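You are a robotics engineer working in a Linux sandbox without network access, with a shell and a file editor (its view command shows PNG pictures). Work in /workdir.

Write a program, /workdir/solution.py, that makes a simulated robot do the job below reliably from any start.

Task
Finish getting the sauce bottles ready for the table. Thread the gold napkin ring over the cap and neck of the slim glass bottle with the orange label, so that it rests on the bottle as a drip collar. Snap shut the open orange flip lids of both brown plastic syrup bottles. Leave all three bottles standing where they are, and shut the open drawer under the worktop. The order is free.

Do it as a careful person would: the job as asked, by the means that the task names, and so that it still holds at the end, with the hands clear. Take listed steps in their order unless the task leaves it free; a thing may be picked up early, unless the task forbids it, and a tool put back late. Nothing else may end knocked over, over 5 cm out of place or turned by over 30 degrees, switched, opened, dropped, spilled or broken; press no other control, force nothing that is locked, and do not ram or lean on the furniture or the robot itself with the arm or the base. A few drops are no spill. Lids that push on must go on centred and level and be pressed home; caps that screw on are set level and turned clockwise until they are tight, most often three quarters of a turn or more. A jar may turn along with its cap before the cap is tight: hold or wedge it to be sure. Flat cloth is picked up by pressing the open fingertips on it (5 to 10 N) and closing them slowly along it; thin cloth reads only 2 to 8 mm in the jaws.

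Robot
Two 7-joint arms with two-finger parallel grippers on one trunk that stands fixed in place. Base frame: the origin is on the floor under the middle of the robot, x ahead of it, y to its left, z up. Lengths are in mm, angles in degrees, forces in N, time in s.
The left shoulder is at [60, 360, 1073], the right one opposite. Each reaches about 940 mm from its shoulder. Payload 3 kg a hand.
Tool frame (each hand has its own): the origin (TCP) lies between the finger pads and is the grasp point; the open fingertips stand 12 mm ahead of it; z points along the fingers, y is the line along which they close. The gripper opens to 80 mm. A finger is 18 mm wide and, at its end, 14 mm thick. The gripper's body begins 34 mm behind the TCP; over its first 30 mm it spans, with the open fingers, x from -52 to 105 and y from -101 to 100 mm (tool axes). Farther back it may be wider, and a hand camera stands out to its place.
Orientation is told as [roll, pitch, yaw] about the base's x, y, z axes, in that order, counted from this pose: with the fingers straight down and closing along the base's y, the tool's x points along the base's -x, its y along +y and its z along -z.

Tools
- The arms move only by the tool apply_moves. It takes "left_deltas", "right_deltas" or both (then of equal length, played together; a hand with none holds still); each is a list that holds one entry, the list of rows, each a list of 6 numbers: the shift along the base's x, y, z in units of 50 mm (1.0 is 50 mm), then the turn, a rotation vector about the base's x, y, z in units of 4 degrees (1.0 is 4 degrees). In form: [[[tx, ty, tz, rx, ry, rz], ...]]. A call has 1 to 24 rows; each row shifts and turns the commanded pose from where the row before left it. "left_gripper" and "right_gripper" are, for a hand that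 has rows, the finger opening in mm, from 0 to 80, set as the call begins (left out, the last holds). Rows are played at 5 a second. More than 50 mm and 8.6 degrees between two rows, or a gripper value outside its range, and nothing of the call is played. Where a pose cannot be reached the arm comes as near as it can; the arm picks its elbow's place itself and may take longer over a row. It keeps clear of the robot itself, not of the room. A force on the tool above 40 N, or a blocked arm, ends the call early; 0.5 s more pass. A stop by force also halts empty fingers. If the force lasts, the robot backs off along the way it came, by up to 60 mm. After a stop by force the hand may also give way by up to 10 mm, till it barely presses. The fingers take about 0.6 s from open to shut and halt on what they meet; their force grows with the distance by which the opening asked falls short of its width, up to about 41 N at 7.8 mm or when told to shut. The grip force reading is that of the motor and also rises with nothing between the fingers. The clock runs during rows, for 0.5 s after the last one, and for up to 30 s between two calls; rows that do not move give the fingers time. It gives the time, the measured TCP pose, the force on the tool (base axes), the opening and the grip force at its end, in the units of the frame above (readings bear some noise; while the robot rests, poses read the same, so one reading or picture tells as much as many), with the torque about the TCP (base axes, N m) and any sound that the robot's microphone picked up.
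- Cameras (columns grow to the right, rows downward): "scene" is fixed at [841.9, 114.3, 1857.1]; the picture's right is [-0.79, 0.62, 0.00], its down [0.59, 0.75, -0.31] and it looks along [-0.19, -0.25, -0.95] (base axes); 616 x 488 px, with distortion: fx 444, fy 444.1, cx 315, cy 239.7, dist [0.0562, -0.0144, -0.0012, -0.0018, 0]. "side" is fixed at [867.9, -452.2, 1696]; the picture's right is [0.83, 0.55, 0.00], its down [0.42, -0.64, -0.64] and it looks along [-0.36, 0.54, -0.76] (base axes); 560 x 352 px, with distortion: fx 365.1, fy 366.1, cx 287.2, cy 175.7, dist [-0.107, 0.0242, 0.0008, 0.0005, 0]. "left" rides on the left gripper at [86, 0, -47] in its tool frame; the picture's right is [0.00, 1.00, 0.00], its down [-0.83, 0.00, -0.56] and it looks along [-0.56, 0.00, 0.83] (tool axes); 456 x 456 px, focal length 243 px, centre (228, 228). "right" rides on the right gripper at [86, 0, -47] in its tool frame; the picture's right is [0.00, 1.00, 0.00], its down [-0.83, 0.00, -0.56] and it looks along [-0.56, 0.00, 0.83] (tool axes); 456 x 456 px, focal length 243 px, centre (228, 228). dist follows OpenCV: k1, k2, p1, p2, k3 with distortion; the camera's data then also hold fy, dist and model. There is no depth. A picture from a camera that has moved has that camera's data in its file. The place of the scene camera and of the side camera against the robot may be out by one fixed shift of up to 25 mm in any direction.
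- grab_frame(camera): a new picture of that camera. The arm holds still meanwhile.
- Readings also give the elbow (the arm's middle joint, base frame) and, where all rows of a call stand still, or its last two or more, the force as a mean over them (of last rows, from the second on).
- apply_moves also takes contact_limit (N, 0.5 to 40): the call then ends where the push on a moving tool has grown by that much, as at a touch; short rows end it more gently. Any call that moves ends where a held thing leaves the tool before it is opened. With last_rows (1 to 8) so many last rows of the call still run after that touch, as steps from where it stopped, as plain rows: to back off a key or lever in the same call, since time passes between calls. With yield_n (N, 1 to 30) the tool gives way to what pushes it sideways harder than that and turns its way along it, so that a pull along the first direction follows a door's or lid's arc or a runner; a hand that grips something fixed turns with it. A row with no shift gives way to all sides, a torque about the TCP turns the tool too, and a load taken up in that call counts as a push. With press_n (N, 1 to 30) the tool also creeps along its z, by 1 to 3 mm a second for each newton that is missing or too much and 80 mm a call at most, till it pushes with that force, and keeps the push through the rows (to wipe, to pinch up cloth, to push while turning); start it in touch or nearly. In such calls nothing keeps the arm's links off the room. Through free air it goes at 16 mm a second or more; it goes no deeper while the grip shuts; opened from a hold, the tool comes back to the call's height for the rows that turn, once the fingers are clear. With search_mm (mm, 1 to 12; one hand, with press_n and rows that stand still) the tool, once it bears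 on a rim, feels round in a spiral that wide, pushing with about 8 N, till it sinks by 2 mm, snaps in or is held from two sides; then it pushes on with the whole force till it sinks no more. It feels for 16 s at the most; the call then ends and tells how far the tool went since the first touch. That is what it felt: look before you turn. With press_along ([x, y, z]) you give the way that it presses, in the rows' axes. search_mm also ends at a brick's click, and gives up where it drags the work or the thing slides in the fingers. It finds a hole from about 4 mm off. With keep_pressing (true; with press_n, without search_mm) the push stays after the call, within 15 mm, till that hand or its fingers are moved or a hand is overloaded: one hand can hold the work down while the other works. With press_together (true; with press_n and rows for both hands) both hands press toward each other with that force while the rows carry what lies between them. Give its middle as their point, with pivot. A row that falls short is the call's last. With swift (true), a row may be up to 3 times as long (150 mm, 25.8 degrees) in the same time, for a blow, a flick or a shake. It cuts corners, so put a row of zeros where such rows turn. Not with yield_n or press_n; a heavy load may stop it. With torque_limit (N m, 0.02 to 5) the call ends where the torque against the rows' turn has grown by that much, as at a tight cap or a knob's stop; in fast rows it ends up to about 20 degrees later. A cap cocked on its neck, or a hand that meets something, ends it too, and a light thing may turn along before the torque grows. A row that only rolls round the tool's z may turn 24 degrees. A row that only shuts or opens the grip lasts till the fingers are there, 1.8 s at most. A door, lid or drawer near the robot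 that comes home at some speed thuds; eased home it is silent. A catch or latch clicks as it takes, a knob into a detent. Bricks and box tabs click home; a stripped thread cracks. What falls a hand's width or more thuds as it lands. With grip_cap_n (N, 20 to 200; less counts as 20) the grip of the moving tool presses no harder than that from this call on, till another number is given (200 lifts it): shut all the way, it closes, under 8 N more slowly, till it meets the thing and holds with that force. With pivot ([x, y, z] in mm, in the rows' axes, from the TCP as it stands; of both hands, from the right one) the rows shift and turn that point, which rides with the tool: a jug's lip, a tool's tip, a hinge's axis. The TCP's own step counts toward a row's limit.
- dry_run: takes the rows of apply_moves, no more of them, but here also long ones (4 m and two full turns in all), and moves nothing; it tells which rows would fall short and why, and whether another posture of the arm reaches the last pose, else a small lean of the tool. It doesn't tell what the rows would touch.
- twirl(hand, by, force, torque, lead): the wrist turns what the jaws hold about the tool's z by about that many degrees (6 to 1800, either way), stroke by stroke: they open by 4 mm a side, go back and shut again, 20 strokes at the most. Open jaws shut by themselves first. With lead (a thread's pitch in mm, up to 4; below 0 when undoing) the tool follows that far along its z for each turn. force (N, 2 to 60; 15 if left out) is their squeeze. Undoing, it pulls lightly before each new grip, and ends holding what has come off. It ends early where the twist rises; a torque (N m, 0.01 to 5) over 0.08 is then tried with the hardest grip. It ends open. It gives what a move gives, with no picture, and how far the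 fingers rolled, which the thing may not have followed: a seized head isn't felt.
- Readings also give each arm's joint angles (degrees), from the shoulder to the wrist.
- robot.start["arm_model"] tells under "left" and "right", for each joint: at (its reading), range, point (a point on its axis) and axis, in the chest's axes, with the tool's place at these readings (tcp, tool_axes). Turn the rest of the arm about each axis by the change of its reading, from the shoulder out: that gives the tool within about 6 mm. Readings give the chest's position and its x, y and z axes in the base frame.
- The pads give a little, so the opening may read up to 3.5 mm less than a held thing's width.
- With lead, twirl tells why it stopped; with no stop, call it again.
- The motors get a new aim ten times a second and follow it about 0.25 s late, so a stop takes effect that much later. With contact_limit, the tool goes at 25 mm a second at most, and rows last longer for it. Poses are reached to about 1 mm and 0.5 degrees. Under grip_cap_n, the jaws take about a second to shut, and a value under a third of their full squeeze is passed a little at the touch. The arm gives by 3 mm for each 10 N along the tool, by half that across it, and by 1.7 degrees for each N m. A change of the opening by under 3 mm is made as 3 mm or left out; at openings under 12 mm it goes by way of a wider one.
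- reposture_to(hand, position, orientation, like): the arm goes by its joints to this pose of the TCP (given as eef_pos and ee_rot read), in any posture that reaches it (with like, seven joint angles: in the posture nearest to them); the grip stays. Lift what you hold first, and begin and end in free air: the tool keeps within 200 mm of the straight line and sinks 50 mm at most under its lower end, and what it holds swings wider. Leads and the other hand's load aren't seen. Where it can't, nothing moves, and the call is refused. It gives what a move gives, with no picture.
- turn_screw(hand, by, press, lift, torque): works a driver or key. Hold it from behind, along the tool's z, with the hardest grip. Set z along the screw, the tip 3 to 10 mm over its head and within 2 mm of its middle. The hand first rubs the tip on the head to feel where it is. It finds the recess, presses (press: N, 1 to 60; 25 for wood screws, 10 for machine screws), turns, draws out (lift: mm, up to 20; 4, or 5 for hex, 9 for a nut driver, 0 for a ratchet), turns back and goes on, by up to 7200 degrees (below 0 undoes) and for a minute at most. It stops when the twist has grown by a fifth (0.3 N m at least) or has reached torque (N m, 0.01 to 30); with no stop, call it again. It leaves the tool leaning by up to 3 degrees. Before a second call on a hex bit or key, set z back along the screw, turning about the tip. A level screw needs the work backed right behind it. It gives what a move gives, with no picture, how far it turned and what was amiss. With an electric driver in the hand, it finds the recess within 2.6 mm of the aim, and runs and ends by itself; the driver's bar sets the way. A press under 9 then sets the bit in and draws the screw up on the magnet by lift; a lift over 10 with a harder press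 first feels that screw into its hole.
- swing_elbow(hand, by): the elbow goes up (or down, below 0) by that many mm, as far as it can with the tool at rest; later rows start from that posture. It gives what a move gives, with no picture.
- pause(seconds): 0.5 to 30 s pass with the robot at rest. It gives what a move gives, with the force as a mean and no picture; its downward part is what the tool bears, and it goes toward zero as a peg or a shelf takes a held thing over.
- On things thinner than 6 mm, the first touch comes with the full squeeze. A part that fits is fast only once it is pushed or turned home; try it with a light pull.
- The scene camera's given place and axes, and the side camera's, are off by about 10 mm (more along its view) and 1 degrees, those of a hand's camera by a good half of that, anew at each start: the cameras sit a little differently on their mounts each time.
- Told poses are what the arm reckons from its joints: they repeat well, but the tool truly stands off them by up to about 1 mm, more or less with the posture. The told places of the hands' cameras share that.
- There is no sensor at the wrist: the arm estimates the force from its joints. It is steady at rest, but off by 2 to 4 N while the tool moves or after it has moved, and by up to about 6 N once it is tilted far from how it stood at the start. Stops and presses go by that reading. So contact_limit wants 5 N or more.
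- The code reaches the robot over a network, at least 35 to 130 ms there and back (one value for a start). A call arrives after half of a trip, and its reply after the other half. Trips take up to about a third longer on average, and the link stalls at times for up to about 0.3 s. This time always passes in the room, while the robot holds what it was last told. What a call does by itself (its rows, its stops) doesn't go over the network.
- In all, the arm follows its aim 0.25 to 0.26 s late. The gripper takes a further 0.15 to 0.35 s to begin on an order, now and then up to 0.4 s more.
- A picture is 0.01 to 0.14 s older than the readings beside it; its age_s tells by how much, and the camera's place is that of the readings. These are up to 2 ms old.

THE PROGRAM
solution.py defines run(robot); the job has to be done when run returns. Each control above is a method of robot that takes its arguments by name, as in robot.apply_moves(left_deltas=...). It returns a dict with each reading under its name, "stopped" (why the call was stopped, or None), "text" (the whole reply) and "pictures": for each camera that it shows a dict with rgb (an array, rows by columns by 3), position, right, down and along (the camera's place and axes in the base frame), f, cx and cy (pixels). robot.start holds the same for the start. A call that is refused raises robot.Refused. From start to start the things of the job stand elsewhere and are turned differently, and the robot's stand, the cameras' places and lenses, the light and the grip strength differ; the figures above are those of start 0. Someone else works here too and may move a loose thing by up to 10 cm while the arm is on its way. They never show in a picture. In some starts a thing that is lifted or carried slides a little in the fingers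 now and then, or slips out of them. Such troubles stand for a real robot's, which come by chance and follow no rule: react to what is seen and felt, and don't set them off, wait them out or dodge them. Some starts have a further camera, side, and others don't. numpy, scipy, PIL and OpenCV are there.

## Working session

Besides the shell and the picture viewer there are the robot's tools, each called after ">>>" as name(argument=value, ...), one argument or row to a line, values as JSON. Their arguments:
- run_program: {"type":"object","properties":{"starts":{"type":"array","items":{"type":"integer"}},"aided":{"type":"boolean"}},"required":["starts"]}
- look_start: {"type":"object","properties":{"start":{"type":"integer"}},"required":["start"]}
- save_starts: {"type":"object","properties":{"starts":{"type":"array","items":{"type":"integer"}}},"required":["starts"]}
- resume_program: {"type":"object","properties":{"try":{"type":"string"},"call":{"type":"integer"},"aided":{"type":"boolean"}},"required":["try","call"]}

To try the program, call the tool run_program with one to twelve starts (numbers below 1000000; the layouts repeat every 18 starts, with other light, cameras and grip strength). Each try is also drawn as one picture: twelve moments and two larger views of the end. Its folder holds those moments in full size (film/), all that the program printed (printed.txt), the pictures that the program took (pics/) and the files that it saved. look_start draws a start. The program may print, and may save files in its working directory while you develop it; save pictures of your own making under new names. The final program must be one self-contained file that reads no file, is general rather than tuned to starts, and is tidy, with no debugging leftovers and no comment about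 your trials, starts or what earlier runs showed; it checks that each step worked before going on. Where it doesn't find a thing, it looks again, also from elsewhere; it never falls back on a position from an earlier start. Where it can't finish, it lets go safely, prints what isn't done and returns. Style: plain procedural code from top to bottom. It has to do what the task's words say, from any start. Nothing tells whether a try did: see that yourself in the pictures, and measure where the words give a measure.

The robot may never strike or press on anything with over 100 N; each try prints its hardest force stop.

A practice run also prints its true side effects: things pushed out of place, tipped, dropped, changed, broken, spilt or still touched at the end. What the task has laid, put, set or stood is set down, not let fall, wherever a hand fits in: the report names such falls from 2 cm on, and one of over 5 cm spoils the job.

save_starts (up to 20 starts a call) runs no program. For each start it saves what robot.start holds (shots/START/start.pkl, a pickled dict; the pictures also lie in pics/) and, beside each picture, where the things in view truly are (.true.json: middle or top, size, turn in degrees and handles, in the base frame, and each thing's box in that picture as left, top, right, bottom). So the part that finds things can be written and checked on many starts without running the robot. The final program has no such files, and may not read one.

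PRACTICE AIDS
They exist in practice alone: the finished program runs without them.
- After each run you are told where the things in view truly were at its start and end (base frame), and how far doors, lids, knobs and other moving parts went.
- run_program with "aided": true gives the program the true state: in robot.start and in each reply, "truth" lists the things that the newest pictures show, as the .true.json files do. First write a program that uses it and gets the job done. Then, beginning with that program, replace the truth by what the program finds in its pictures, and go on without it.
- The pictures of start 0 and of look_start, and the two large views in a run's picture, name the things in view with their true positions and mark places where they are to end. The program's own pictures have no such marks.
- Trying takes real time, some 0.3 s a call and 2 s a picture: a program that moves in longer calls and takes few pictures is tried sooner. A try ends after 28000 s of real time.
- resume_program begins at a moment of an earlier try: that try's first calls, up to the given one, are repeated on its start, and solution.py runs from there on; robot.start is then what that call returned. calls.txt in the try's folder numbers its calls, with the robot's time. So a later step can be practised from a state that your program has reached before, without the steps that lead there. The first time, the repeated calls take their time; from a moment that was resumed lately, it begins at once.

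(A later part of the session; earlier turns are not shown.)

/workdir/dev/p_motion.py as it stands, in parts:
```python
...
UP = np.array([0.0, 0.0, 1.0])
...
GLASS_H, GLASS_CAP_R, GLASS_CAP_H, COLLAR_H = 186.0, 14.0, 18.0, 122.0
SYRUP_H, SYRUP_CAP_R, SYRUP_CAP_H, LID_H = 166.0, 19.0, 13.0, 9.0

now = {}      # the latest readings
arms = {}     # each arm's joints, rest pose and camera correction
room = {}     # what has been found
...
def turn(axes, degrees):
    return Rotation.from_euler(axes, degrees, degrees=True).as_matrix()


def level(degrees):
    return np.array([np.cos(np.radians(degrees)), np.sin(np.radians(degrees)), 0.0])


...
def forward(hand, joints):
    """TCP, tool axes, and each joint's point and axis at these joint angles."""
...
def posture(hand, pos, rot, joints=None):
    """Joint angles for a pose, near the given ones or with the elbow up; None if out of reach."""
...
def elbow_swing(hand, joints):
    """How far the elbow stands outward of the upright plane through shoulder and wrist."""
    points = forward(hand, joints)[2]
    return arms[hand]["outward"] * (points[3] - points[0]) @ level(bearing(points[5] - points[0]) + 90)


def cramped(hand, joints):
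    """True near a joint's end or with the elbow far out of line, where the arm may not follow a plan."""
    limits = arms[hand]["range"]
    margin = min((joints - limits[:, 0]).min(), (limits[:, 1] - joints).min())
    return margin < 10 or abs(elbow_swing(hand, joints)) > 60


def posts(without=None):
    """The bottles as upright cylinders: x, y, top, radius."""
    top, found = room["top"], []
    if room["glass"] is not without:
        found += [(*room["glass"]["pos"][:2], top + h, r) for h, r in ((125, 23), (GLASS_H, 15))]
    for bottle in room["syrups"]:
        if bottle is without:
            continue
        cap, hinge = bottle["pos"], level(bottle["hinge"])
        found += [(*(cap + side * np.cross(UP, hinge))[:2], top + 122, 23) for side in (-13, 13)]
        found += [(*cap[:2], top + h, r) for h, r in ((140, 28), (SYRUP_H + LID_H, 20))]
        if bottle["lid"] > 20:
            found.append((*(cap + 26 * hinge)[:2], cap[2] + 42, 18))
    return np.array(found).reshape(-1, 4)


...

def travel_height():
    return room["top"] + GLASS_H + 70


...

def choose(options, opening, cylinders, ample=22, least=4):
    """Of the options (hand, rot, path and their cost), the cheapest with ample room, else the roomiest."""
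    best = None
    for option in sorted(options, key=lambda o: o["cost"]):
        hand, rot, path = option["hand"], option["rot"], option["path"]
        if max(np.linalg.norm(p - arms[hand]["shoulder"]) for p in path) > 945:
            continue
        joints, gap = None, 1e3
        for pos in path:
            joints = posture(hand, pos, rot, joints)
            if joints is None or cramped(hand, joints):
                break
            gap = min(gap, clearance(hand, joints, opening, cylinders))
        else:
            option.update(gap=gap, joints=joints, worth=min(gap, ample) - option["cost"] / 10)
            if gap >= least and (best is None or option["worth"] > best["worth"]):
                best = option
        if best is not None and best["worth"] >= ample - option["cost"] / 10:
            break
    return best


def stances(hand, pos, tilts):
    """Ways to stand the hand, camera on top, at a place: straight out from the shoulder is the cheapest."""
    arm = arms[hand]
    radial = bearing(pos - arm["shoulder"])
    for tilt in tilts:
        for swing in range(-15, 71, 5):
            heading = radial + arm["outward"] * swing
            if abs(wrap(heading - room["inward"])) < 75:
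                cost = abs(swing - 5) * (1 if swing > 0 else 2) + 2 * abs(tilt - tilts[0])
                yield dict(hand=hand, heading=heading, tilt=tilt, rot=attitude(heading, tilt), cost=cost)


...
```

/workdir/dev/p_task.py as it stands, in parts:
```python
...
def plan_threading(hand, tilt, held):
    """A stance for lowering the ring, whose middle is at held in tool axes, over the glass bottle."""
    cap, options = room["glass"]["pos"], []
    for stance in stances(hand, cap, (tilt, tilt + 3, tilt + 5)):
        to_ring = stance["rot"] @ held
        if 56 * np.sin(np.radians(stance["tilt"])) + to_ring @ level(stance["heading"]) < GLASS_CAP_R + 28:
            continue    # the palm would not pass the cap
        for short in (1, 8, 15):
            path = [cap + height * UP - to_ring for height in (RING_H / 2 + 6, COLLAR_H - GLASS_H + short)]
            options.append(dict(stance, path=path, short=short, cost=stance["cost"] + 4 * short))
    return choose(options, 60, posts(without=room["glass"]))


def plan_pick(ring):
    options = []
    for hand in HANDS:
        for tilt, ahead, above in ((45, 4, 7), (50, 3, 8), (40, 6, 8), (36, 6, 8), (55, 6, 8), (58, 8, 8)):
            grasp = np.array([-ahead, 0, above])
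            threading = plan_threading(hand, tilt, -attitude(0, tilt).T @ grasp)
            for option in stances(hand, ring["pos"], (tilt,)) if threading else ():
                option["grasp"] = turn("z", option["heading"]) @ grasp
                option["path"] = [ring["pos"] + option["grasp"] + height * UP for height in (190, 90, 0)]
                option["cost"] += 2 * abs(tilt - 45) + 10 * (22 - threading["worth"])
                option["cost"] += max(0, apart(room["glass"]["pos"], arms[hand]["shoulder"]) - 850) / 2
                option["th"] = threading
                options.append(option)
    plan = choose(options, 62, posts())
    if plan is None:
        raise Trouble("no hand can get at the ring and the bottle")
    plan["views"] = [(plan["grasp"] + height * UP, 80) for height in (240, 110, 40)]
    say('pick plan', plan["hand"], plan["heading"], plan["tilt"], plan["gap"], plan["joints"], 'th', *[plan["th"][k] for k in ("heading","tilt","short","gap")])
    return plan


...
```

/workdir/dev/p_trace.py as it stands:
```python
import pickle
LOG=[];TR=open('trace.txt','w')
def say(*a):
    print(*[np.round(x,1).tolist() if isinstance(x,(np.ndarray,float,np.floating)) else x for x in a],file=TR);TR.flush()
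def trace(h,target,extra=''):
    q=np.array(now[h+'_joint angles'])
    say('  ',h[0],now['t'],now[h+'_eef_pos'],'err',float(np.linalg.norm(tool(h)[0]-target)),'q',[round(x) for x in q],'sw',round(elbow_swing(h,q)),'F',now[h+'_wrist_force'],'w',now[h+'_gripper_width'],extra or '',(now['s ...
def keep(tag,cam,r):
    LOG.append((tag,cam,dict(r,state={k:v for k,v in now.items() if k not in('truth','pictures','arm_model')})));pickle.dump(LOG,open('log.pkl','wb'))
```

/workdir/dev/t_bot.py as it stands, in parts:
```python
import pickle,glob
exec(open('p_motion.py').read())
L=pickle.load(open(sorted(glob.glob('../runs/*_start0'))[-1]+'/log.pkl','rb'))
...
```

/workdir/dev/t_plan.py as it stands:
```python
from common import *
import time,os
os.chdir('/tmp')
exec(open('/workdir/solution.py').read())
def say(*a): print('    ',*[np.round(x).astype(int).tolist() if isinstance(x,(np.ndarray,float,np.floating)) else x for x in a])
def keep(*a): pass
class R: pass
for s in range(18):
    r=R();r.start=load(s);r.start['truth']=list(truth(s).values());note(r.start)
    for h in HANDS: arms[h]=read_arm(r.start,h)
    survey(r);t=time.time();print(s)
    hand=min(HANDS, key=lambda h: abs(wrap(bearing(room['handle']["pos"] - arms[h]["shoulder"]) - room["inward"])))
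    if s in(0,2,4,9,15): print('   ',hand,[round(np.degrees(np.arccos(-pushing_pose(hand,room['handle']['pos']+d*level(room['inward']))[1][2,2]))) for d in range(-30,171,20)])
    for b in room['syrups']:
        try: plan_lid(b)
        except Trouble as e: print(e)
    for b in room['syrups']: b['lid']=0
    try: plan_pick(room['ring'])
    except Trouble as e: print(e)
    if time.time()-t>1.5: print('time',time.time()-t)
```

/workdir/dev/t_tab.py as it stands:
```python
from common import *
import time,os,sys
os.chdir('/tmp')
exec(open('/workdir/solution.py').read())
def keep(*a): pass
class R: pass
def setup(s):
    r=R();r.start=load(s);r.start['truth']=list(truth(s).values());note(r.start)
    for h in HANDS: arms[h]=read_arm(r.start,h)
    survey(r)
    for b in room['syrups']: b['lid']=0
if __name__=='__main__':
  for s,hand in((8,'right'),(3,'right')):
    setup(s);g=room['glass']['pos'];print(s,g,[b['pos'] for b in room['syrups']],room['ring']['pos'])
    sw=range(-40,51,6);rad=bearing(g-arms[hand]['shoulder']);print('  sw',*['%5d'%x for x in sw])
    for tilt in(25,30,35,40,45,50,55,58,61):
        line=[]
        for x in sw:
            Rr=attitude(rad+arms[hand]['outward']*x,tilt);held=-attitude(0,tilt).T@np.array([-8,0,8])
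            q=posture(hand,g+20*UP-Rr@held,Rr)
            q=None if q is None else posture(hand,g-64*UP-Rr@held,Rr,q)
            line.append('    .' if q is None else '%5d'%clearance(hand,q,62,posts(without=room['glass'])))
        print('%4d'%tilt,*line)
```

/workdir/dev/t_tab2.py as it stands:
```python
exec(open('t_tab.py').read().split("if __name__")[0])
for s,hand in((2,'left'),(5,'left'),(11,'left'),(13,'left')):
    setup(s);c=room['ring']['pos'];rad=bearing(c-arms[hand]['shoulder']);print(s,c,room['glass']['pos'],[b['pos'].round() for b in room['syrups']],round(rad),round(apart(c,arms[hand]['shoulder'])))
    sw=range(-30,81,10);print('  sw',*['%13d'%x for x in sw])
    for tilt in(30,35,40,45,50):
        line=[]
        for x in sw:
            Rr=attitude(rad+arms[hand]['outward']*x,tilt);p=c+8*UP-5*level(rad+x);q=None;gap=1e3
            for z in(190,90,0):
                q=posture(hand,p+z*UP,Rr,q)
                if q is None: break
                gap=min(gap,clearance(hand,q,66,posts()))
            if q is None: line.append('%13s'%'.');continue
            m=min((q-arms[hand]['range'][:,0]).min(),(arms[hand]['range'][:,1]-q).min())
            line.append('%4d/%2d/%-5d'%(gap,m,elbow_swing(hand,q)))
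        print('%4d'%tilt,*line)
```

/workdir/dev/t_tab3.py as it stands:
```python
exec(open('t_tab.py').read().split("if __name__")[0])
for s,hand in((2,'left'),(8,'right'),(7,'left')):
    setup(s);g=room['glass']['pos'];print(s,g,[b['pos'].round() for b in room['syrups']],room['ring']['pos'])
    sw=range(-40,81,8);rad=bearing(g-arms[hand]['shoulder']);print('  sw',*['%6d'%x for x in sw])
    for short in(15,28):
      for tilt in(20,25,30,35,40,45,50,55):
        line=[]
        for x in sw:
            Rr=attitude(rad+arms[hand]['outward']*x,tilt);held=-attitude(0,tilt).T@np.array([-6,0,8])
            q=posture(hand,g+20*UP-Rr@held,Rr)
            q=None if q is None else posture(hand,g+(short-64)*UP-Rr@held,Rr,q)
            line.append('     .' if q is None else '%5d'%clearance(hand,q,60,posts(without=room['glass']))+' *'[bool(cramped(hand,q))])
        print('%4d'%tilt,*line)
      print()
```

View /tmp/v.png

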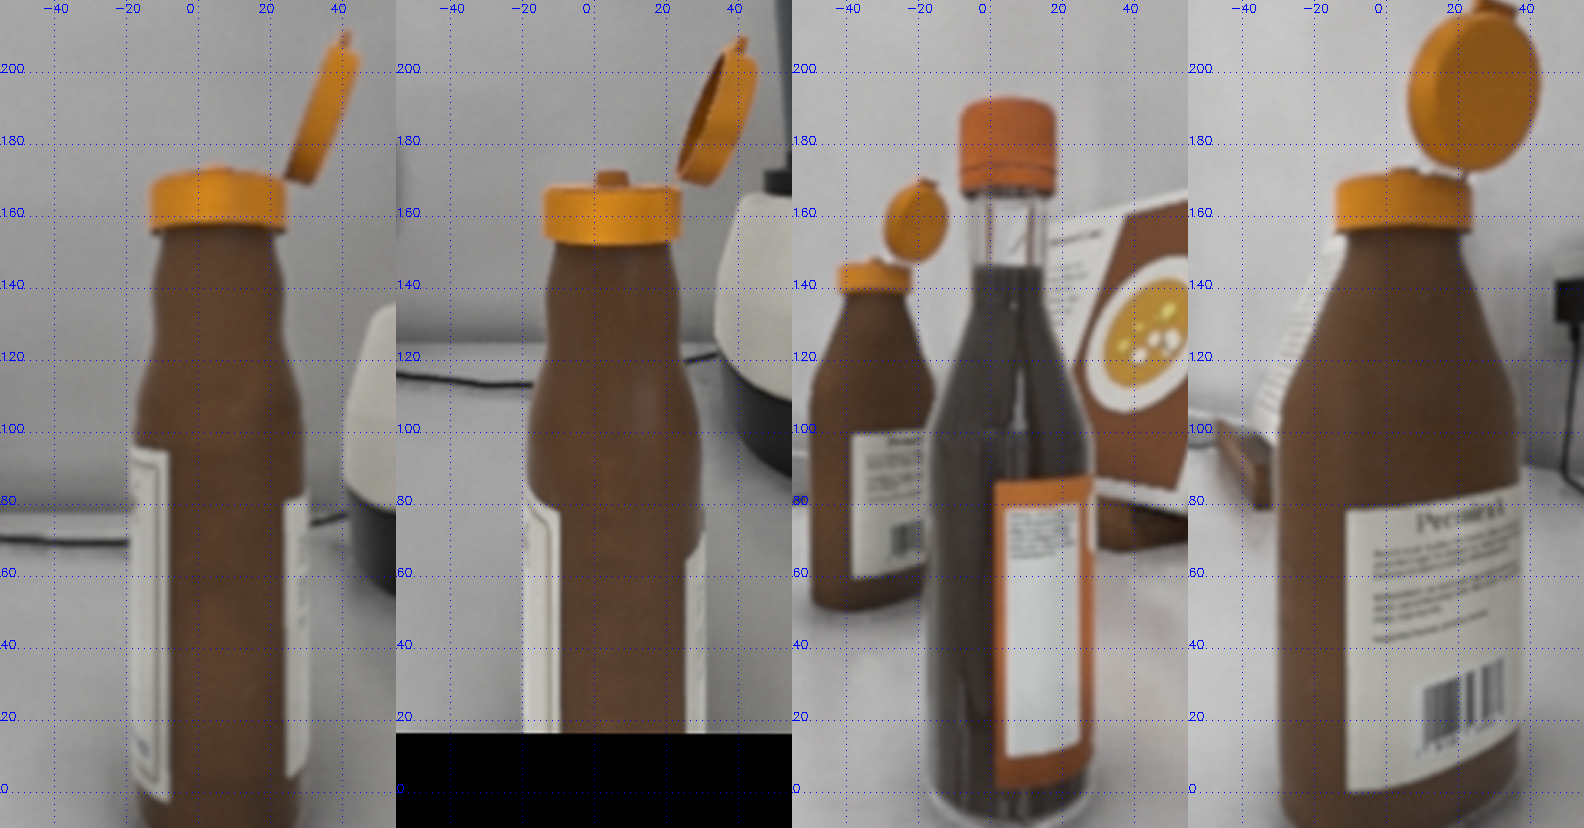

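```bash
cd /workdir/dev; python3 - <<'EOF'
s=open('p_motion.py').read()
a=s.index('def posts(');b=s.index('def travel_height')
s=s[:a]+'''def disc(radius=1.0, count=24):
    angles = np.arange(count) * 2 * np.pi / count
    return radius * np.c_[np.cos(angles), np.sin(angles), 0 * angles]


def obstacles(without=None):
    """Points on the skins of the bottles."""
    points = []
    for bottle in [room["glass"]] + room["syrups"]:
        if bottle is without:
            continue
        heights, narrow, wide = SYRUP_SHAPE if "lid" in bottle else GLASS_SHAPE
        foot, axes = np.r_[bottle["pos"][:2], room["top"]], turn("z", bottle.get("hinge", 0))
        for z in np.arange(heights[-1], 0, -7):
            radii = [np.interp(z, heights, narrow), np.interp(z, heights, wide), 0]
            points.append((disc() * radii + z * UP) @ axes.T + foot)
        points.append(disc(8, 8) + foot + heights[-1] * UP)
        if bottle.get("lid", 0) > 20:
            points.append(lid_outline(bottle["lid"]) @ axes.T + bottle["pos"])
    return np.vstack(points)


def lid_outline(angle):
    """Points round a flip lid opened by the angle, from the top of its cap; the hinge lies toward +x."""
    points = np.vstack([disc(SYRUP_CAP_R), disc(SYRUP_CAP_R) + LID_H * UP, [[-23, -5, 1], [-23, 5, 1]]])
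    hinge = np.array([SYRUP_CAP_R, 0, 0])
    return (points - hinge) @ turn("y", angle).T + hinge + UP


def clearance(hand, joints, opening, points):
    """The least gap from the hand and the forearm to the points and the worktop."""
    pos, rot, origins, axes = forward(hand, joints)
    fingers = [(0, side * (opening / 2 + y), z, *size, 0) for side in (-1, 1) for y, z, *size in FINGER_BLOCKS]
    wrist, forearm, inner = origins[5], origins[3] - origins[5], -arms[hand]["outward"] * axes[5]
    links = np.array([[*(wrist + along * forearm + side * inner), r] for along, side, r in FOREARM_BALLS])
    balls = np.c_[(links[:, :3] - pos) @ rot, np.zeros((len(links), 3)), links[:, 3]]
    shapes = np.vstack([HAND_BLOCKS, fingers, balls])
    near = (points[(points[:, 2] > pos[2] - 45) & (np.linalg.norm(points - pos, axis=1) < 550)] - pos) @ rot
    outside = np.maximum(np.abs(near[:, None] - shapes[:, :3]) - shapes[:, 3:6], 0)
    gaps = np.sqrt(np.einsum("ijk,ijk->ij", outside, outside)) - shapes[:, 6]
    return min(gaps.min(initial=1e3), (links[:, 2] - links[:, 3]).min() - room["top"] + 15)


'''+s[b:]
s=s.replace('''SYRUP_H, SYRUP_CAP_R, SYRUP_CAP_H, LID_H = 166.0, 19.0, 13.0, 9.0
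''','''SYRUP_H, SYRUP_CAP_R, SYRUP_CAP_H, LID_H = 166.0, 19.0, 14.0, 8.0
# Heights, and the narrow and the wide radius at each.
GLASS_SHAPE = (96, 140, 164, 165, 186), (23, 11, 11, 14, 14), (23, 11, 11, 14, 14)
SYRUP_SHAPE = (105, 130, 150, 176), (23, 19, 19, 19), (36, 27, 19, 19)

# In tool axes: middle, half size, rounding.
HAND_BLOCKS = [(0, 0, -70, 18, 101, 35, 0), (0, 0, -89, 27, 45, 23, 0), (-35, 0, -64, 17, 16, 18, 0),
               (90, 0, -67, 15, 14, 17, 0), (50, 0, -82, 30, 5, 16, 0), (0, 0, -128, 24, 90, 24, 0),
               (0, 0, -135, 44, 18, 23, 0), (0, 0, -135, 35, 35, 23, 0), (0, 0, -205, 0, 0, 50, 47)]
FINGER_BLOCKS = [(7, 1, 9, 7, 11), (12, -15, 10, 8, 5), (17, -28, 11, 9, 8)]
# Share of the way from wrist to elbow, offset toward the other arm, radius.
FOREARM_BALLS = [(0, 0, 56), (0, 75, 58), (0.2, 80, 52), (0.4, 60, 52), (0.6, 10, 66), (0.8, 0, 70), (1, 0, 90)]
''')
s=s.replace('cylinders','points')
open('p_motion.py','w').write(s)
for f in('p_task.py','t_tab.py','t_tab2.py','t_tab3.py'):
    s=open(f).read().replace('posts(','obstacles(');open(f,'w').write(s)
EOF
cat p_motion.py p_trace.py p_truth.py p_task.py > ../solution.py
sed -i 's/for short in(15,28)/for short in(15,)/; s/(20,25,30,35,40,45,50,55)/(38,40,45,50,55,58)/; s/range(-40,81,8)/range(-25,51,5)/; s/(7,.left.)/(3,"right")/' t_tab3.py; python3 t_tab3.py;  time python3 t_plan.py | grep -v "lid plan" | paste -s | sed 's/\t\([0-9]\+\)\t/\n\1 /g; s/\(right\|left\) \[[0-9, ]*\]//g'
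```

```text
2 [ 660.  556. 1096.] [array([ 414.,  746., 1076.]), array([ 690.,  484., 1076.])] [459. 572. 924.]
  sw    -25    -20    -15    -10     -5      0      5     10     15     20     25     30     35     40     45     50
  38    18*    16*    14*    13*    10*     6      2      0      0      0      0      0      0      0      0      0 
  40    18*    16*    14*    13*    11*     6      2      0      0      0      0      0      0      0      0      0 
  45    18*    16*    14*    13*    13*     8      3      0      0      0      0      0      0      0      0      0 
  50    18*    16*    14*    13*    13      9      4      0      0      0      0      0      0      0      0      0 
  55    18*    16*    14*    13*    13*    11      5      0      0      0      0      0      0      0      0      0 
  58    18*    16*    14*    13*    13*    12*     7*     1      0      0      0      0      0      0      0      0 

8 [ 913.  -82. 1096.] [array([ 820.,  235., 1076.]), array([ 830., -145., 1076.])] [719. -53. 924.]
  sw    -25    -20    -15    -10     -5      0      5     10     15     20     25     30     35     40     45     50
  38      .      .     0*     0      0      0      7      7      6       .      .      .      .      .      .      .
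  40     0*     0*     0*     0      0      0      6      4      3      4      0       .      .      .      .      .
  45     0*     0*     0*     0*     0      0      0      0      0      0      0      0       .      .      .      .
  50     0*     0*     0*     0*     0      0      0      0      0      0      0      0      0      0       .      .
  55     0*     0*     0*     0*     0      0      0      0      0      0      0      0      0      0      0       .
  58     0*     0*     0*     0*     0      0      0      0      0      0      0      0      0      0      0       .

3 [ 939.  -20. 1096.] [array([ 820.,  235., 1076.]), array([ 830., -145., 1076.])] [712.  14. 924.]
  sw    -25    -20    -15    -10     -5      0      5     10     15     20     25     30     35     40     45     50
  38      .      .      .      .      .      .      .      .      .      .      .      .      .      .      .      .
  40      .      .      .      .      .      .      .      .      .      .      .      .      .      .      .      .
  45      .      .      .      .      .      .      .      .      .      .      .      .      .      .      .      .
  50      .      .      .      .      .      .      .      .      .      .      .      .      .      .      .      .
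  55      .      .      .      .      .      .      .      .      .      .      .      .      .      .      .      .
  58      .      .      .      .      .    14       .      .      .      .      .      .      .      .      .      .

0	    	     pick plan left -4 45 32 [26, 31, -22, 120, -22, -15, -149] th -22 45 1 87
1      pick plan right 22 45 50 [32, 44, -8, 93, -9, -2, -164] th 33 48 1 24
2     	     pick plan left 58 45 109 [-62, -7, 33, 153, -110, 18, -44] th 18 50 1 8	time 1.8628439903259277
3      pick plan right -5 55 75 [54, 37, -27, 99, -81, 19, -63] th 26 58 15 17	time 1.667696237564087
4     	     pick plan left -32 45 49 [43, 42, -9, 98, -10, -4, -163] th -6 45 1 31
5      pick plan left 70 36 17 [-24, 12, -5, 130, -69, 23, -78] th 42 41 1 179
6      pick plan left -14 40 4 [4, 37, 6, 103, 9, 0, -195] th -23 43 1 92
7      pick plan left -29 36 86 [37, 39, -4, 98, -7, 8, -168] th -12 41 15 20	time 1.550492286682129
8      pick plan right 20 36 52 [29, 30, -6, 112, -10, 2, -164] th 13 41 15 4	time 1.6469223499298096
9     	     pick plan right 21 45 48 [34, 38, -11, 106, -12, -8, -160] th 14 45 1 42
10      pick plan right 39 45 26 [46, 62, -4, 60, -6, 13, -168] th 22 45 1 30
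11      pick plan left 74 45 13 [-79, -8, 35, 153, -110, 18, -44] th 57 45 1 23
12      pick plan left -13 45 46 [30, 34, -15, 114, -16, -12, -155] th -21 45 1 95
13      pick plan left 32 45 78 [-51, 3, 36, 142, -122, 16, -46] th 22 45 1 22
14      pick plan left -39 45 51 [48, 49, -6, 84, -8, 2, -166] th -20 45 1 84
15     	     pick plan right 41 45 49 [49, 62, -4, 59, -6, 14, -168] th 30 45 1 105
16      pick plan right 31 45 50 [41, 46, -7, 90, -8, 0, -165] th 17 45 1 30
17      pick plan left -24 45 29 [43, 32, -18, 117, -19, -14, -152] th -30 45 1 139
real	0m12.704s
user	0m12.753s
sys	0m0.117s
```

```bash
cd /workdir/dev; sed -i "s/((2,'left'),(5,'left'),(11,'left'),(13,'left'))/((6,'left'),)/; s/range(-30,81,10)/range(-20,21,4)/; s/(30,35,40,45,50)/(30,36,40,45,50,55,58)/; s/q,66,/q,62,/" t_tab2.py; python3 t_tab2.py
```

```text
6 [822. 236. 924.] [ 686.   30. 1096.] [array([ 820.,  135., 1076.]), array([ 830., -245., 1076.])] -9 772
  sw           -20           -16           -12            -8            -4             0             4             8            12            16            20
  30   21/ 4/44      14/ 4/26       7/ 5/10       1/13/7        0/20/3        0/28/0        0/37/-3       0/44/-7       0/50/-10      0/51/-12      0/53/-14  
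  36   25/ 4/62      18/ 4/44      11/ 4/26       5/ 8/14       0/18/7        0/28/0        0/39/-7       0/40/-14      0/41/-19      0/43/-23      0/45/-26  
  40   28/ 4/73      21/ 4/56      14/ 4/39       7/ 4/22       2/16/11       0/28/0        0/33/-11      0/34/-22      0/35/-30      0/37/-35      0/40/-38  
  45   31/ 4/87      24/ 4/71      17/ 4/54      10/ 4/38       3/13/20       0/25/0        0/25/-20      0/26/-38      0/28/-51      0/31/-58      0/34/-59  
  50   34/ 4/100     27/ 4/84      20/ 4/69      13/ 4/54       6/10/33       0/17/0        0/18/-33      0/19/-62      0/20/-83      0/23/-93      0/28/-89  
  55   34/ 4/112     30/ 4/97      23/ 4/83      16/ 4/68       9/ 7/48       2/10/0        0/10/-48      0/11/-91      0/12/-123     0/15/-140     0/19/-136 
  58   22/ 4/119     22/ 4/104     22/ 4/90      18/ 4/76      11/ 6/57       4/ 6/0       -4/ 6/-57     -9/ 7/-108     0/ 8/-146     0/ 9/-167     0/10/-171 
```

```bash
cd /workdir/dev; python3 - <<'EOF'
s=open('p_motion.py').read()
s=s.replace('''    margin = min((joints - limits[:, 0]).min(), (limits[:, 1] - joints).min())
    return margin < 10 or abs(elbow_swing(hand, joints)) > 60''','''    margins = np.minimum(joints - limits[:, 0], limits[:, 1] - joints)
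    return margins[:6].min() < 9 or abs(elbow_swing(hand, joints)) > 80''')
a=s.index('def choose(');b=s.index('def stances')
s=s[:a]+'''def risk(gap):
    return 1200 / (min(gap, 25) + 2) - 1200 / 27


def choose(options, opening, points):
    """The best of the options (hand, rot, path and their cost), counting in tight gaps and a swung elbow."""
    best = None
    for option in sorted(options, key=lambda o: o["cost"]):
        hand, rot, path = option["hand"], option["rot"], option["path"]
        if best is not None and option["cost"] >= best["cost"]:
            break
        if max(np.linalg.norm(p - arms[hand]["shoulder"]) for p in path) > 945:
            continue
        joints, gap, swing = None, 1e3, 0
        for pos in path:
            joints = posture(hand, pos, rot, joints)
            if joints is None or cramped(hand, joints):
                break
            gap = min(gap, clearance(hand, joints, opening, points))
            swing = max(swing, abs(elbow_swing(hand, joints)))
        else:
            cost = option["cost"] + risk(gap) + swing / 2
            if gap > 1.5 and (best is None or cost < best["cost"]):
                best = dict(option, gap=gap, joints=joints, cost=cost)
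    return best


'''+s[b:]
s=s.replace("range(-15, 71, 5)","range(-20, 71, 4)").replace("abs(swing - 5) * (1 if swing > 0 else 2)","abs(swing - 4)")
open('p_motion.py','w').write(s)
s=open('p_task.py').read()
s=s.replace('10 * (22 - threading["worth"])','threading["cost"]')
s=s.replace("((45, 4, 7), (50, 3, 8), (40, 6, 8), (36, 6, 8), (55, 6, 8), (58, 8, 8))","GRASPS").replace('2 * abs(tilt - 45) +','2 * abs(tilt - 45) + 5 * (above - 7) +')
s=s.replace('if 56 * np.sin(np.radians(stance["tilt"])) + to_ring @ level(stance["heading"]) < GLASS_CAP_R + 28:','if (to_ring - stance["rot"] @ PALM_EDGE) @ level(stance["heading"]) < GLASS_CAP_R + 2:')
s=s.replace('for short in (1, 8, 15)','for short in (1, 8, 16)').replace("4 * short","3 * short")
s='''
# Ways to take the ring: tilt of the fingers, and how far the TCP stands behind and above its middle.
GRASPS = (45, 4, 7), (50, 3, 7), (40, 6, 8), (36, 6, 8), (36, 6, 12), (55, 6, 8), (58, 8, 8)
PALM_EDGE = np.array([17.0, 0.0, -37.0])
'''+s
open('p_task.py','w').write(s)
EOF
cat p_motion.py p_trace.py p_truth.py p_task.py > ../solution.py
time python3 t_plan.py > /tmp/o.txt;  grep -v "lid plan" /tmp/o.txt| paste -s | sed 's/\t\([0-9]\+\)\t/\n\1 /g; s/\(right\|left\) \[[0-9, ]*\]//g'; grep "lid plan" /tmp/o.txt | awk '{printf "%s %s %s %s | ",substr($3,1,1),$4,$5,$6}'
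```

```text
0	    	     pick plan left -9 45 35 [9, 29, 0, 121, 0, -16, -180] th -27 45 1 82
1      pick plan right 27 45 60 [27, 44, 0, 93, 0, -2, -180] th 36 48 1 29	time 2.4545094966888428
2     	     pick plan left 64 45 102 [-49, -7, 23, 153, -101, 24, -48] th 14 50 1 12	time 2.5175299644470215
3      pick plan right 38 55 34 [6, 42, 27, 111, 5, -23, -205] th 25 58 16 17	time 2.6341042518615723
4     	     pick plan left -37 45 62 [37, 41, 0, 99, 0, -5, -180] th -11 45 1 33	time 1.6147820949554443
5      pick plan left 70 36 17 [-24, 12, -5, 130, -69, 23, -78] th 36 39 1 171	time 1.7892341613769531
6      pick plan left -25 45 23 [-17, 42, 28, 103, -2, -4, -205] th -28 45 1 83
7      pick plan left -34 40 81 [34, 39, 0, 100, 0, 1, -180] th -13 40 1 14	time 1.9210090637207031
8      pick plan right 25 36 44 [25, 30, 0, 113, 0, 2, -180] th 10 39 16 9	time 2.937624216079712
9     	     pick plan right 26 45 62 [26, 37, 0, 106, 0, -8, -180] th 15 45 1 41
10      pick plan right 40 45 24 [46, 62, -3, 60, -5, 13, -171] th 23 45 1 32
11      pick plan left 72 45 14 [-86, -9, 41, 152, -114, 16, -41] th 60 45 1 27	time 1.5267796516418457
12      pick plan left -18 45 62 [18, 33, 0, 115, 0, -12, -180] th -22 45 1 95
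13      pick plan left 12 40 70 [-12, 6, 0, 158, 0, -24, -180] th 17 40 1 30
14      pick plan left -44 45 62 [44, 49, 0, 84, 0, 2, -180] th -25 45 1 76
15     	     pick plan right 42 45 48 [48, 62, -3, 59, -4, 14, -171] th 31 45 1 104
16      pick plan right 36 45 51 [36, 46, 0, 90, 0, -1, -180] th 18 45 1 28
17      pick plan left -29 45 30 [29, 31, 0, 118, 0, -14, -180] th -35 45 1 142
l -9 40 56 | r 8 40 127 | l -9 40 47 | r 8 40 165 | l 52 40 143 | l 27 40 37 | l -5 40 161 | r 12 40 126 | l -12 40 21 | r 4 40 235 | l 46 40 100 | l 28 40 59 | l -12 40 62 | r 5 40 181 | l -9 40 68 | r 8 40 204 | l -5 40 184 | r 12 40 67 | l -12 40 74 | r 4 40 58 | l -9 40 49 | r 8 40 141 | l 74 40 8 | l 28 40 156 | l -5 40 70 | r 11 40 35 | l 46 40 108 | l 28 40 26 | l -9 40 59 | r 8 40 163 | l -2 40 38 | r 15 40 109 | l -9 40 95 | r 8 40 86 | l -9 40 126 | r 8 40 75 | 
real	0m22.237s
user	0m22.151s
sys	0m0.180s
```

>>> run_program(
  starts=[2,3,5,6,8,11,13],
  aided=true,
)

```text
start 2: the program ran to its end; ended at 104 s after 80 calls; force stops 0; side effects: napkin ring tipped; picture: runs/013_start2/film.png
truly, at the start (base frame, mm): napkin ring middle [459.0, 572.0, 924.0], turned 62.0 degrees; tangy sauce bottle middle [660.0, 556.0, 1001.0], turned -12.0 degrees; top end drawer middle [644.0, 351.0, 796.0], slid to 140.0 (shut 0.0, open 420.0); maple flavour bottle flip lid middle [434.0, 726.0, 1094.0], turned to 110.0 degrees (shut 0.0, open 150.0); second maple flavour bottle flip lid middle [710.0, 464.0, 1094.0], turned to 110.0 degrees (shut 0.0, open 150.0); lid middle [660.0, 556.0, 1087.0], turned -12.0 degrees; maple flavour bottle middle [414.0, 746.0, 993.0], turned -135.0 degrees
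truly, at the end (base frame, mm): napkin ring middle [536.0, 606.0, 931.0], turned 179.0 degrees; tangy sauce bottle middle [660.0, 556.0, 1001.0], turned -12.0 degrees; top end drawer middle [743.0, 450.0, 796.0], slid to 0.0 (shut 0.0, open 420.0); maple flavour bottle flip lid middle [413.0, 746.0, 1081.0], turned to 0.0 degrees (shut 0.0, open 150.0); second maple flavour bottle flip lid middle [689.0, 485.0, 1081.0], turned to 0.0 degrees (shut 0.0, open 150.0); lid middle [660.0, 556.0, 1087.0], turned -12.0 degrees
truly, parts that move: top end drawer slides from 0 (shut) to 420 (open) mm: 140 at the start, -0 to 140 on the way, 0 at the end; maple flavour bottle flip lid turns from 0 (shut) to 150 (open) degrees: 110 at the start, 0 to 110 on the way, 0 at the end; second maple flavour bottle flip lid turns from 0 (shut) to 150 (open) degrees: 110 at the start, 0 to 110 on the way, 0 at the end; third end drawer slides from 0 (shut) to 420 (open) mm: 0 at the start, 0 to 0 on the way, 0 at the end; second end drawer slides from 0 (shut) to 420 (open) mm: 0 at the start, 0 to 0 on the way, 0 at the end; blender speed dial turns from 0 (shut) to 120 (open) degrees: 0 at the start, 0 to 0 on the way, 0 at the end; hob plus key slides from 0 (shut) to 2 (open) mm: -0 at the start, -0 to -0 on the way, -0 at the end
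LOST 92.7 [505.4, 560.8, 1138.7]
Not done: the napkin ring (ring is not upright)

start 3: the program ran to its end; ended at 157 s after 98 calls; force stops 0; side effects: pressed on radiator with the arm or base; picture: runs/013_start3/film.png
truly, at the start (base frame, mm): napkin ring middle [712.0, 14.0, 924.0], turned 49.0 degrees; tangy sauce bottle middle [939.0, -20.0, 1001.0], turned 137.0 degrees; top end drawer middle [703.0, -208.0, 796.0], slid to 140.0 (shut 0.0, open 420.0); maple flavour bottle flip lid middle [820.0, 206.0, 1094.0], turned to 110.0 degrees (shut 0.0, open 150.0); second maple flavour bottle flip lid middle [830.0, -174.0, 1094.0], turned to 110.0 degrees (shut 0.0, open 150.0)
truly, at the end (base frame, mm): napkin ring middle [939.0, -20.0, 1032.0], turned 38.0 degrees; tangy sauce bottle middle [939.0, -20.0, 1001.0], turned 137.0 degrees; top end drawer middle [843.0, -208.0, 796.0], slid to 0.0 (shut 0.0, open 420.0); maple flavour bottle flip lid middle [820.0, 235.0, 1081.0], turned to -0.0 degrees (shut 0.0, open 150.0); second maple flavour bottle flip lid middle [830.0, -145.0, 1081.0], turned to -0.0 degrees (shut 0.0, open 150.0)
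truly, parts that move: top end drawer slides from 0 (shut) to 420 (open) mm: 140 at the start, 0 to 140 on the way, 0 at the end; maple flavour bottle flip lid turns from 0 (shut) to 150 (open) degrees: 110 at the start, 0 to 110 on the way, -0 at the end; second maple flavour bottle flip lid turns from 0 (shut) to 150 (open) degrees: 110 at the start, -0 to 110 on the way, -0 at the end; third end drawer slides from 0 (shut) to 420 (open) mm: 0 at the start, 0 to 0 on the way, 0 at the end; second end drawer slides from 0 (shut) to 420 (open) mm: 0 at the start, 0 to 0 on the way, 0 at the end; blender speed dial turns from 0 (shut) to 120 (open) degrees: 0 at the start, 0 to 0 on the way, 0 at the end; hob plus key slides from 0 (shut) to 2 (open) mm: -0 at the start, -0 to -0 on the way, -0 at the end; hob minus key slides from 0 (shut) to 2 (open) mm: -0 at the start, -0 to -0 on the way, -0 at the end

start 5: the program ran to its end; ended at 119 s after 86 calls; force stops 0; side effects: none; picture: runs/013_start5/film.png
truly, at the start (base frame, mm): napkin ring middle [571.0, 651.0, 924.0], turned 110.0 degrees; tangy sauce bottle middle [482.0, 449.0, 1001.0], turned 21.0 degrees; top end drawer middle [680.0, 315.0, 796.0], slid to 140.0 (shut 0.0, open 420.0); maple flavour bottle flip lid middle [469.0, 690.0, 1094.0], turned to 110.0 degrees (shut 0.0, open 150.0); second maple flavour bottle flip lid middle [745.0, 429.0, 1094.0], turned to 110.0 degrees (shut 0.0, open 150.0); lid middle [482.0, 449.0, 1087.0], turned 21.0 degrees
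truly, at the end (base frame, mm): napkin ring middle [481.0, 449.0, 1032.0], turned 76.0 degrees; tangy sauce bottle middle [482.0, 449.0, 1002.0], turned 21.0 degrees; top end drawer middle [779.0, 414.0, 796.0], slid to 0.0 (shut 0.0, open 420.0); maple flavour bottle flip lid middle [449.0, 711.0, 1081.0], turned to -0.0 degrees (shut 0.0, open 150.0); second maple flavour bottle flip lid middle [725.0, 449.0, 1081.0], turned to -0.0 degrees (shut 0.0, open 150.0); lid middle [482.0, 449.0, 1088.0], turned 21.0 degrees
truly, parts that move: top end drawer slides from 0 (shut) to 420 (open) mm: 140 at the start, -0 to 140 on the way, 0 at the end; maple flavour bottle flip lid turns from 0 (shut) to 150 (open) degrees: 110 at the start, -0 to 110 on the way, -0 at the end; second maple flavour bottle flip lid turns from 0 (shut) to 150 (open) degrees: 110 at the start, -0 to 110 on the way, -0 at the end; third end drawer slides from 0 (shut) to 420 (open) mm: 0 at the start, 0 to 0 on the way, 0 at the end; blender speed dial turns from 0 (shut) to 120 (open) degrees: 0 at the start, 0 to 0 on the way, 0 at the end; hob plus key slides from 0 (shut) to 2 (open) mm: -0 at the start, -0 to -0 on the way, -0 at the end

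start 6: the program ran to its end; ended at 125 s after 93 calls; force stops 0; side effects: none; picture: runs/013_start6/film.png
truly, at the start (base frame, mm): napkin ring middle [822.0, 236.0, 924.0], turned 29.0 degrees; tangy sauce bottle middle [686.0, 30.0, 1001.0], turned -96.0 degrees; top end drawer middle [703.0, -308.0, 796.0], slid to 140.0 (shut 0.0, open 420.0); maple flavour bottle flip lid middle [820.0, 106.0, 1094.0], turned to 110.0 degrees (shut 0.0, open 150.0); second maple flavour bottle flip lid middle [830.0, -274.0, 1094.0], turned to 110.0 degrees (shut 0.0, open 150.0); lid middle [686.0, 30.0, 1087.0], turned -96.0 degrees; maple flavour bottle middle [820.0, 135.0, 993.0], turned 180.0 degrees
truly, at the end (base frame, mm): napkin ring middle [686.0, 30.0, 1032.0], turned 26.0 degrees; tangy sauce bottle middle [686.0, 30.0, 1001.0], turned -96.0 degrees; top end drawer middle [843.0, -308.0, 796.0], slid to 0.0 (shut 0.0, open 420.0); maple flavour bottle flip lid middle [820.0, 135.0, 1081.0], turned to -0.0 degrees (shut 0.0, open 150.0); second maple flavour bottle flip lid middle [830.0, -245.0, 1081.0], turned to -0.0 degrees (shut 0.0, open 150.0)
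truly, parts that move: top end drawer slides from 0 (shut) to 420 (open) mm: 140 at the start, -0 to 140 on the way, 0 at the end; maple flavour bottle flip lid turns from 0 (shut) to 150 (open) degrees: 110 at the start, -0 to 110 on the way, -0 at the end; second maple flavour bottle flip lid turns from 0 (shut) to 150 (open) degrees: 110 at the start, -0 to 110 on the way, -0 at the end; third end drawer slides from 0 (shut) to 420 (open) mm: 0 at the start, 0 to 0 on the way, 0 at the end; second end drawer slides from 0 (shut) to 420 (open) mm: 0 at the start, 0 to 0 on the way, 0 at the end; blender speed dial turns from 0 (shut) to 120 (open) degrees: 0 at the start, 0 to 0 on the way, 0 at the end; hob plus key slides from 0 (shut) to 2 (open) mm: -0 at the start, -0 to -0 on the way, -0 at the end; hob minus key slides from 0 (shut) to 2 (open) mm: -0 at the start, -0 to -0 on the way, -0 at the end

start 8: the program ran to its end; ended at 144 s after 93 calls; force stops 0; side effects: none; picture: runs/013_start8/film.png
truly, at the start (base frame, mm): napkin ring middle [719.0, -53.0, 924.0], turned 141.0 degrees; tangy sauce bottle middle [913.0, -82.0, 1001.0], turned 171.0 degrees; top end drawer middle [703.0, -208.0, 796.0], slid to 140.0 (shut 0.0, open 420.0); maple flavour bottle flip lid middle [820.0, 206.0, 1094.0], turned to 110.0 degrees (shut 0.0, open 150.0); second maple flavour bottle flip lid middle [830.0, -174.0, 1094.0], turned to 110.0 degrees (shut 0.0, open 150.0); maple flavour bottle middle [820.0, 235.0, 993.0], turned 180.0 degrees; maple flavour bottle middle [830.0, -145.0, 993.0], turned 180.0 degrees
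truly, at the end (base frame, mm): napkin ring middle [913.0, -82.0, 1032.0], turned 127.0 degrees; tangy sauce bottle middle [913.0, -82.0, 1001.0], turned 171.0 degrees; top end drawer middle [843.0, -208.0, 796.0], slid to -0.0 (shut 0.0, open 420.0); maple flavour bottle flip lid middle [820.0, 235.0, 1081.0], turned to 0.0 degrees (shut 0.0, open 150.0); second maple flavour bottle flip lid middle [830.0, -145.0, 1081.0], turned to 0.0 degrees (shut 0.0, open 150.0)
truly, parts that move: top end drawer slides from 0 (shut) to 420 (open) mm: 140 at the start, -0 to 140 on the way, -0 at the end; maple flavour bottle flip lid turns from 0 (shut) to 150 (open) degrees: 110 at the start, 0 to 110 on the way, 0 at the end; second maple flavour bottle flip lid turns from 0 (shut) to 150 (open) degrees: 110 at the start, 0 to 110 on the way, 0 at the end; third end drawer slides from 0 (shut) to 420 (open) mm: 0 at the start, 0 to 0 on the way, 0 at the end; second end drawer slides from 0 (shut) to 420 (open) mm: 0 at the start, 0 to 0 on the way, 0 at the end; blender speed dial turns from 0 (shut) to 120 (open) degrees: 0 at the start, 0 to 0 on the way, 0 at the end; hob plus key slides from 0 (shut) to 2 (open) mm: -0 at the start, -0 to -0 on the way, -0 at the end; hob minus key slides from 0 (shut) to 2 (open) mm: -0 at the start, -0 to -0 on the way, -0 at the end

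start 11: the program ran to its end; ended at 108 s after 86 calls; force stops 0; side effects: none; picture: runs/013_start11/film.png
truly, at the start (base frame, mm): napkin ring middle [384.0, 670.0, 924.0], turned -134.0 degrees; tangy sauce bottle middle [511.0, 639.0, 1001.0], turned 31.0 degrees; top end drawer middle [680.0, 315.0, 796.0], slid to 140.0 (shut 0.0, open 420.0); maple flavour bottle flip lid middle [469.0, 690.0, 1094.0], turned to 110.0 degrees (shut 0.0, open 150.0); second maple flavour bottle flip lid middle [745.0, 429.0, 1094.0], turned to 110.0 degrees (shut 0.0, open 150.0); lid middle [511.0, 639.0, 1087.0], turned 31.0 degrees; maple flavour bottle middle [449.0, 711.0, 993.0], turned -135.0 degrees; maple flavour bottle middle [725.0, 449.0, 993.0], turned -135.0 degrees
truly, at the end (base frame, mm): napkin ring middle [511.0, 639.0, 1032.0], turned -142.0 degrees; tangy sauce bottle middle [511.0, 639.0, 1001.0], turned 31.0 degrees; top end drawer middle [779.0, 414.0, 796.0], slid to -0.0 (shut 0.0, open 420.0); maple flavour bottle flip lid middle [449.0, 711.0, 1081.0], turned to 0.0 degrees (shut 0.0, open 150.0); second maple flavour bottle flip lid middle [725.0, 449.0, 1081.0], turned to 0.0 degrees (shut 0.0, open 150.0); lid middle [511.0, 639.0, 1087.0], turned 31.0 degrees
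truly, parts that move: top end drawer slides from 0 (shut) to 420 (open) mm: 140 at the start, -0 to 140 on the way, -0 at the end; maple flavour bottle flip lid turns from 0 (shut) to 150 (open) degrees: 110 at the start, 0 to 110 on the way, 0 at the end; second maple flavour bottle flip lid turns from 0 (shut) to 150 (open) degrees: 110 at the start, 0 to 110 on the way, 0 at the end; third end drawer slides from 0 (shut) to 420 (open) mm: 0 at the start, 0 to 0 on the way, 0 at the end; blender speed dial turns from 0 (shut) to 120 (open) degrees: 0 at the start, 0 to 0 on the way, 0 at the end; hob plus key slides from 0 (shut) to 2 (open) mm: -0 at the start, -0 to -0 on the way, -0 at the end; hob minus key slides from 0 (shut) to 2 (open) mm: -0 at the start, -0 to -0 on the way, -0 at the end; right pan cupboard door turns from 0 (shut) to 100 (open) degrees: 0 at the start, 0 to 0 on the way, 0 at the end

start 13: the program ran to its end; ended at 112 s after 87 calls; force stops 0; side effects: none; picture: runs/013_start13/film.png
truly, at the start (base frame, mm): napkin ring middle [559.0, 464.0, 924.0], turned 122.0 degrees; tangy sauce bottle middle [660.0, 547.0, 1001.0], turned 130.0 degrees; top end drawer middle [680.0, 315.0, 796.0], slid to 140.0 (shut 0.0, open 420.0); maple flavour bottle flip lid middle [469.0, 690.0, 1094.0], turned to 110.0 degrees (shut 0.0, open 150.0); second maple flavour bottle flip lid middle [745.0, 429.0, 1094.0], turned to 110.0 degrees (shut 0.0, open 150.0); lid middle [660.0, 547.0, 1087.0], turned 130.0 degrees; maple flavour bottle middle [449.0, 711.0, 993.0], turned -135.0 degrees
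truly, at the end (base frame, mm): napkin ring middle [661.0, 547.0, 1032.0], turned 130.0 degrees; tangy sauce bottle middle [660.0, 547.0, 1002.0], turned 130.0 degrees; top end drawer middle [779.0, 414.0, 796.0], slid to 0.0 (shut 0.0, open 420.0); maple flavour bottle flip lid middle [449.0, 711.0, 1081.0], turned to -0.0 degrees (shut 0.0, open 150.0); second maple flavour bottle flip lid middle [725.0, 449.0, 1081.0], turned to -0.0 degrees (shut 0.0, open 150.0); lid middle [660.0, 547.0, 1088.0], turned 130.0 degrees
truly, parts that move: top end drawer slides from 0 (shut) to 420 (open) mm: 140 at the start, -0 to 140 on the way, 0 at the end; maple flavour bottle flip lid turns from 0 (shut) to 150 (open) degrees: 110 at the start, -0 to 110 on the way, -0 at the end; second maple flavour bottle flip lid turns from 0 (shut) to 150 (open) degrees: 110 at the start, -0 to 110 on the way, -0 at the end; third end drawer slides from 0 (shut) to 420 (open) mm: 0 at the start, 0 to 0 on the way, 0 at the end; second end drawer slides from 0 (shut) to 420 (open) mm: 0 at the start, 0 to 0 on the way, 0 at the end; blender speed dial turns from 0 (shut) to 120 (open) degrees: 0 at the start, 0 to 0 on the way, 0 at the end; hob plus key slides from 0 (shut) to 2 (open) mm: -0 at the start, -0 to -0 on the way, -0 at the end; hob minus key slides from 0 (shut) to 2 (open) mm: -0 at the start, -0 to -0 on the way, -0 at the end
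```

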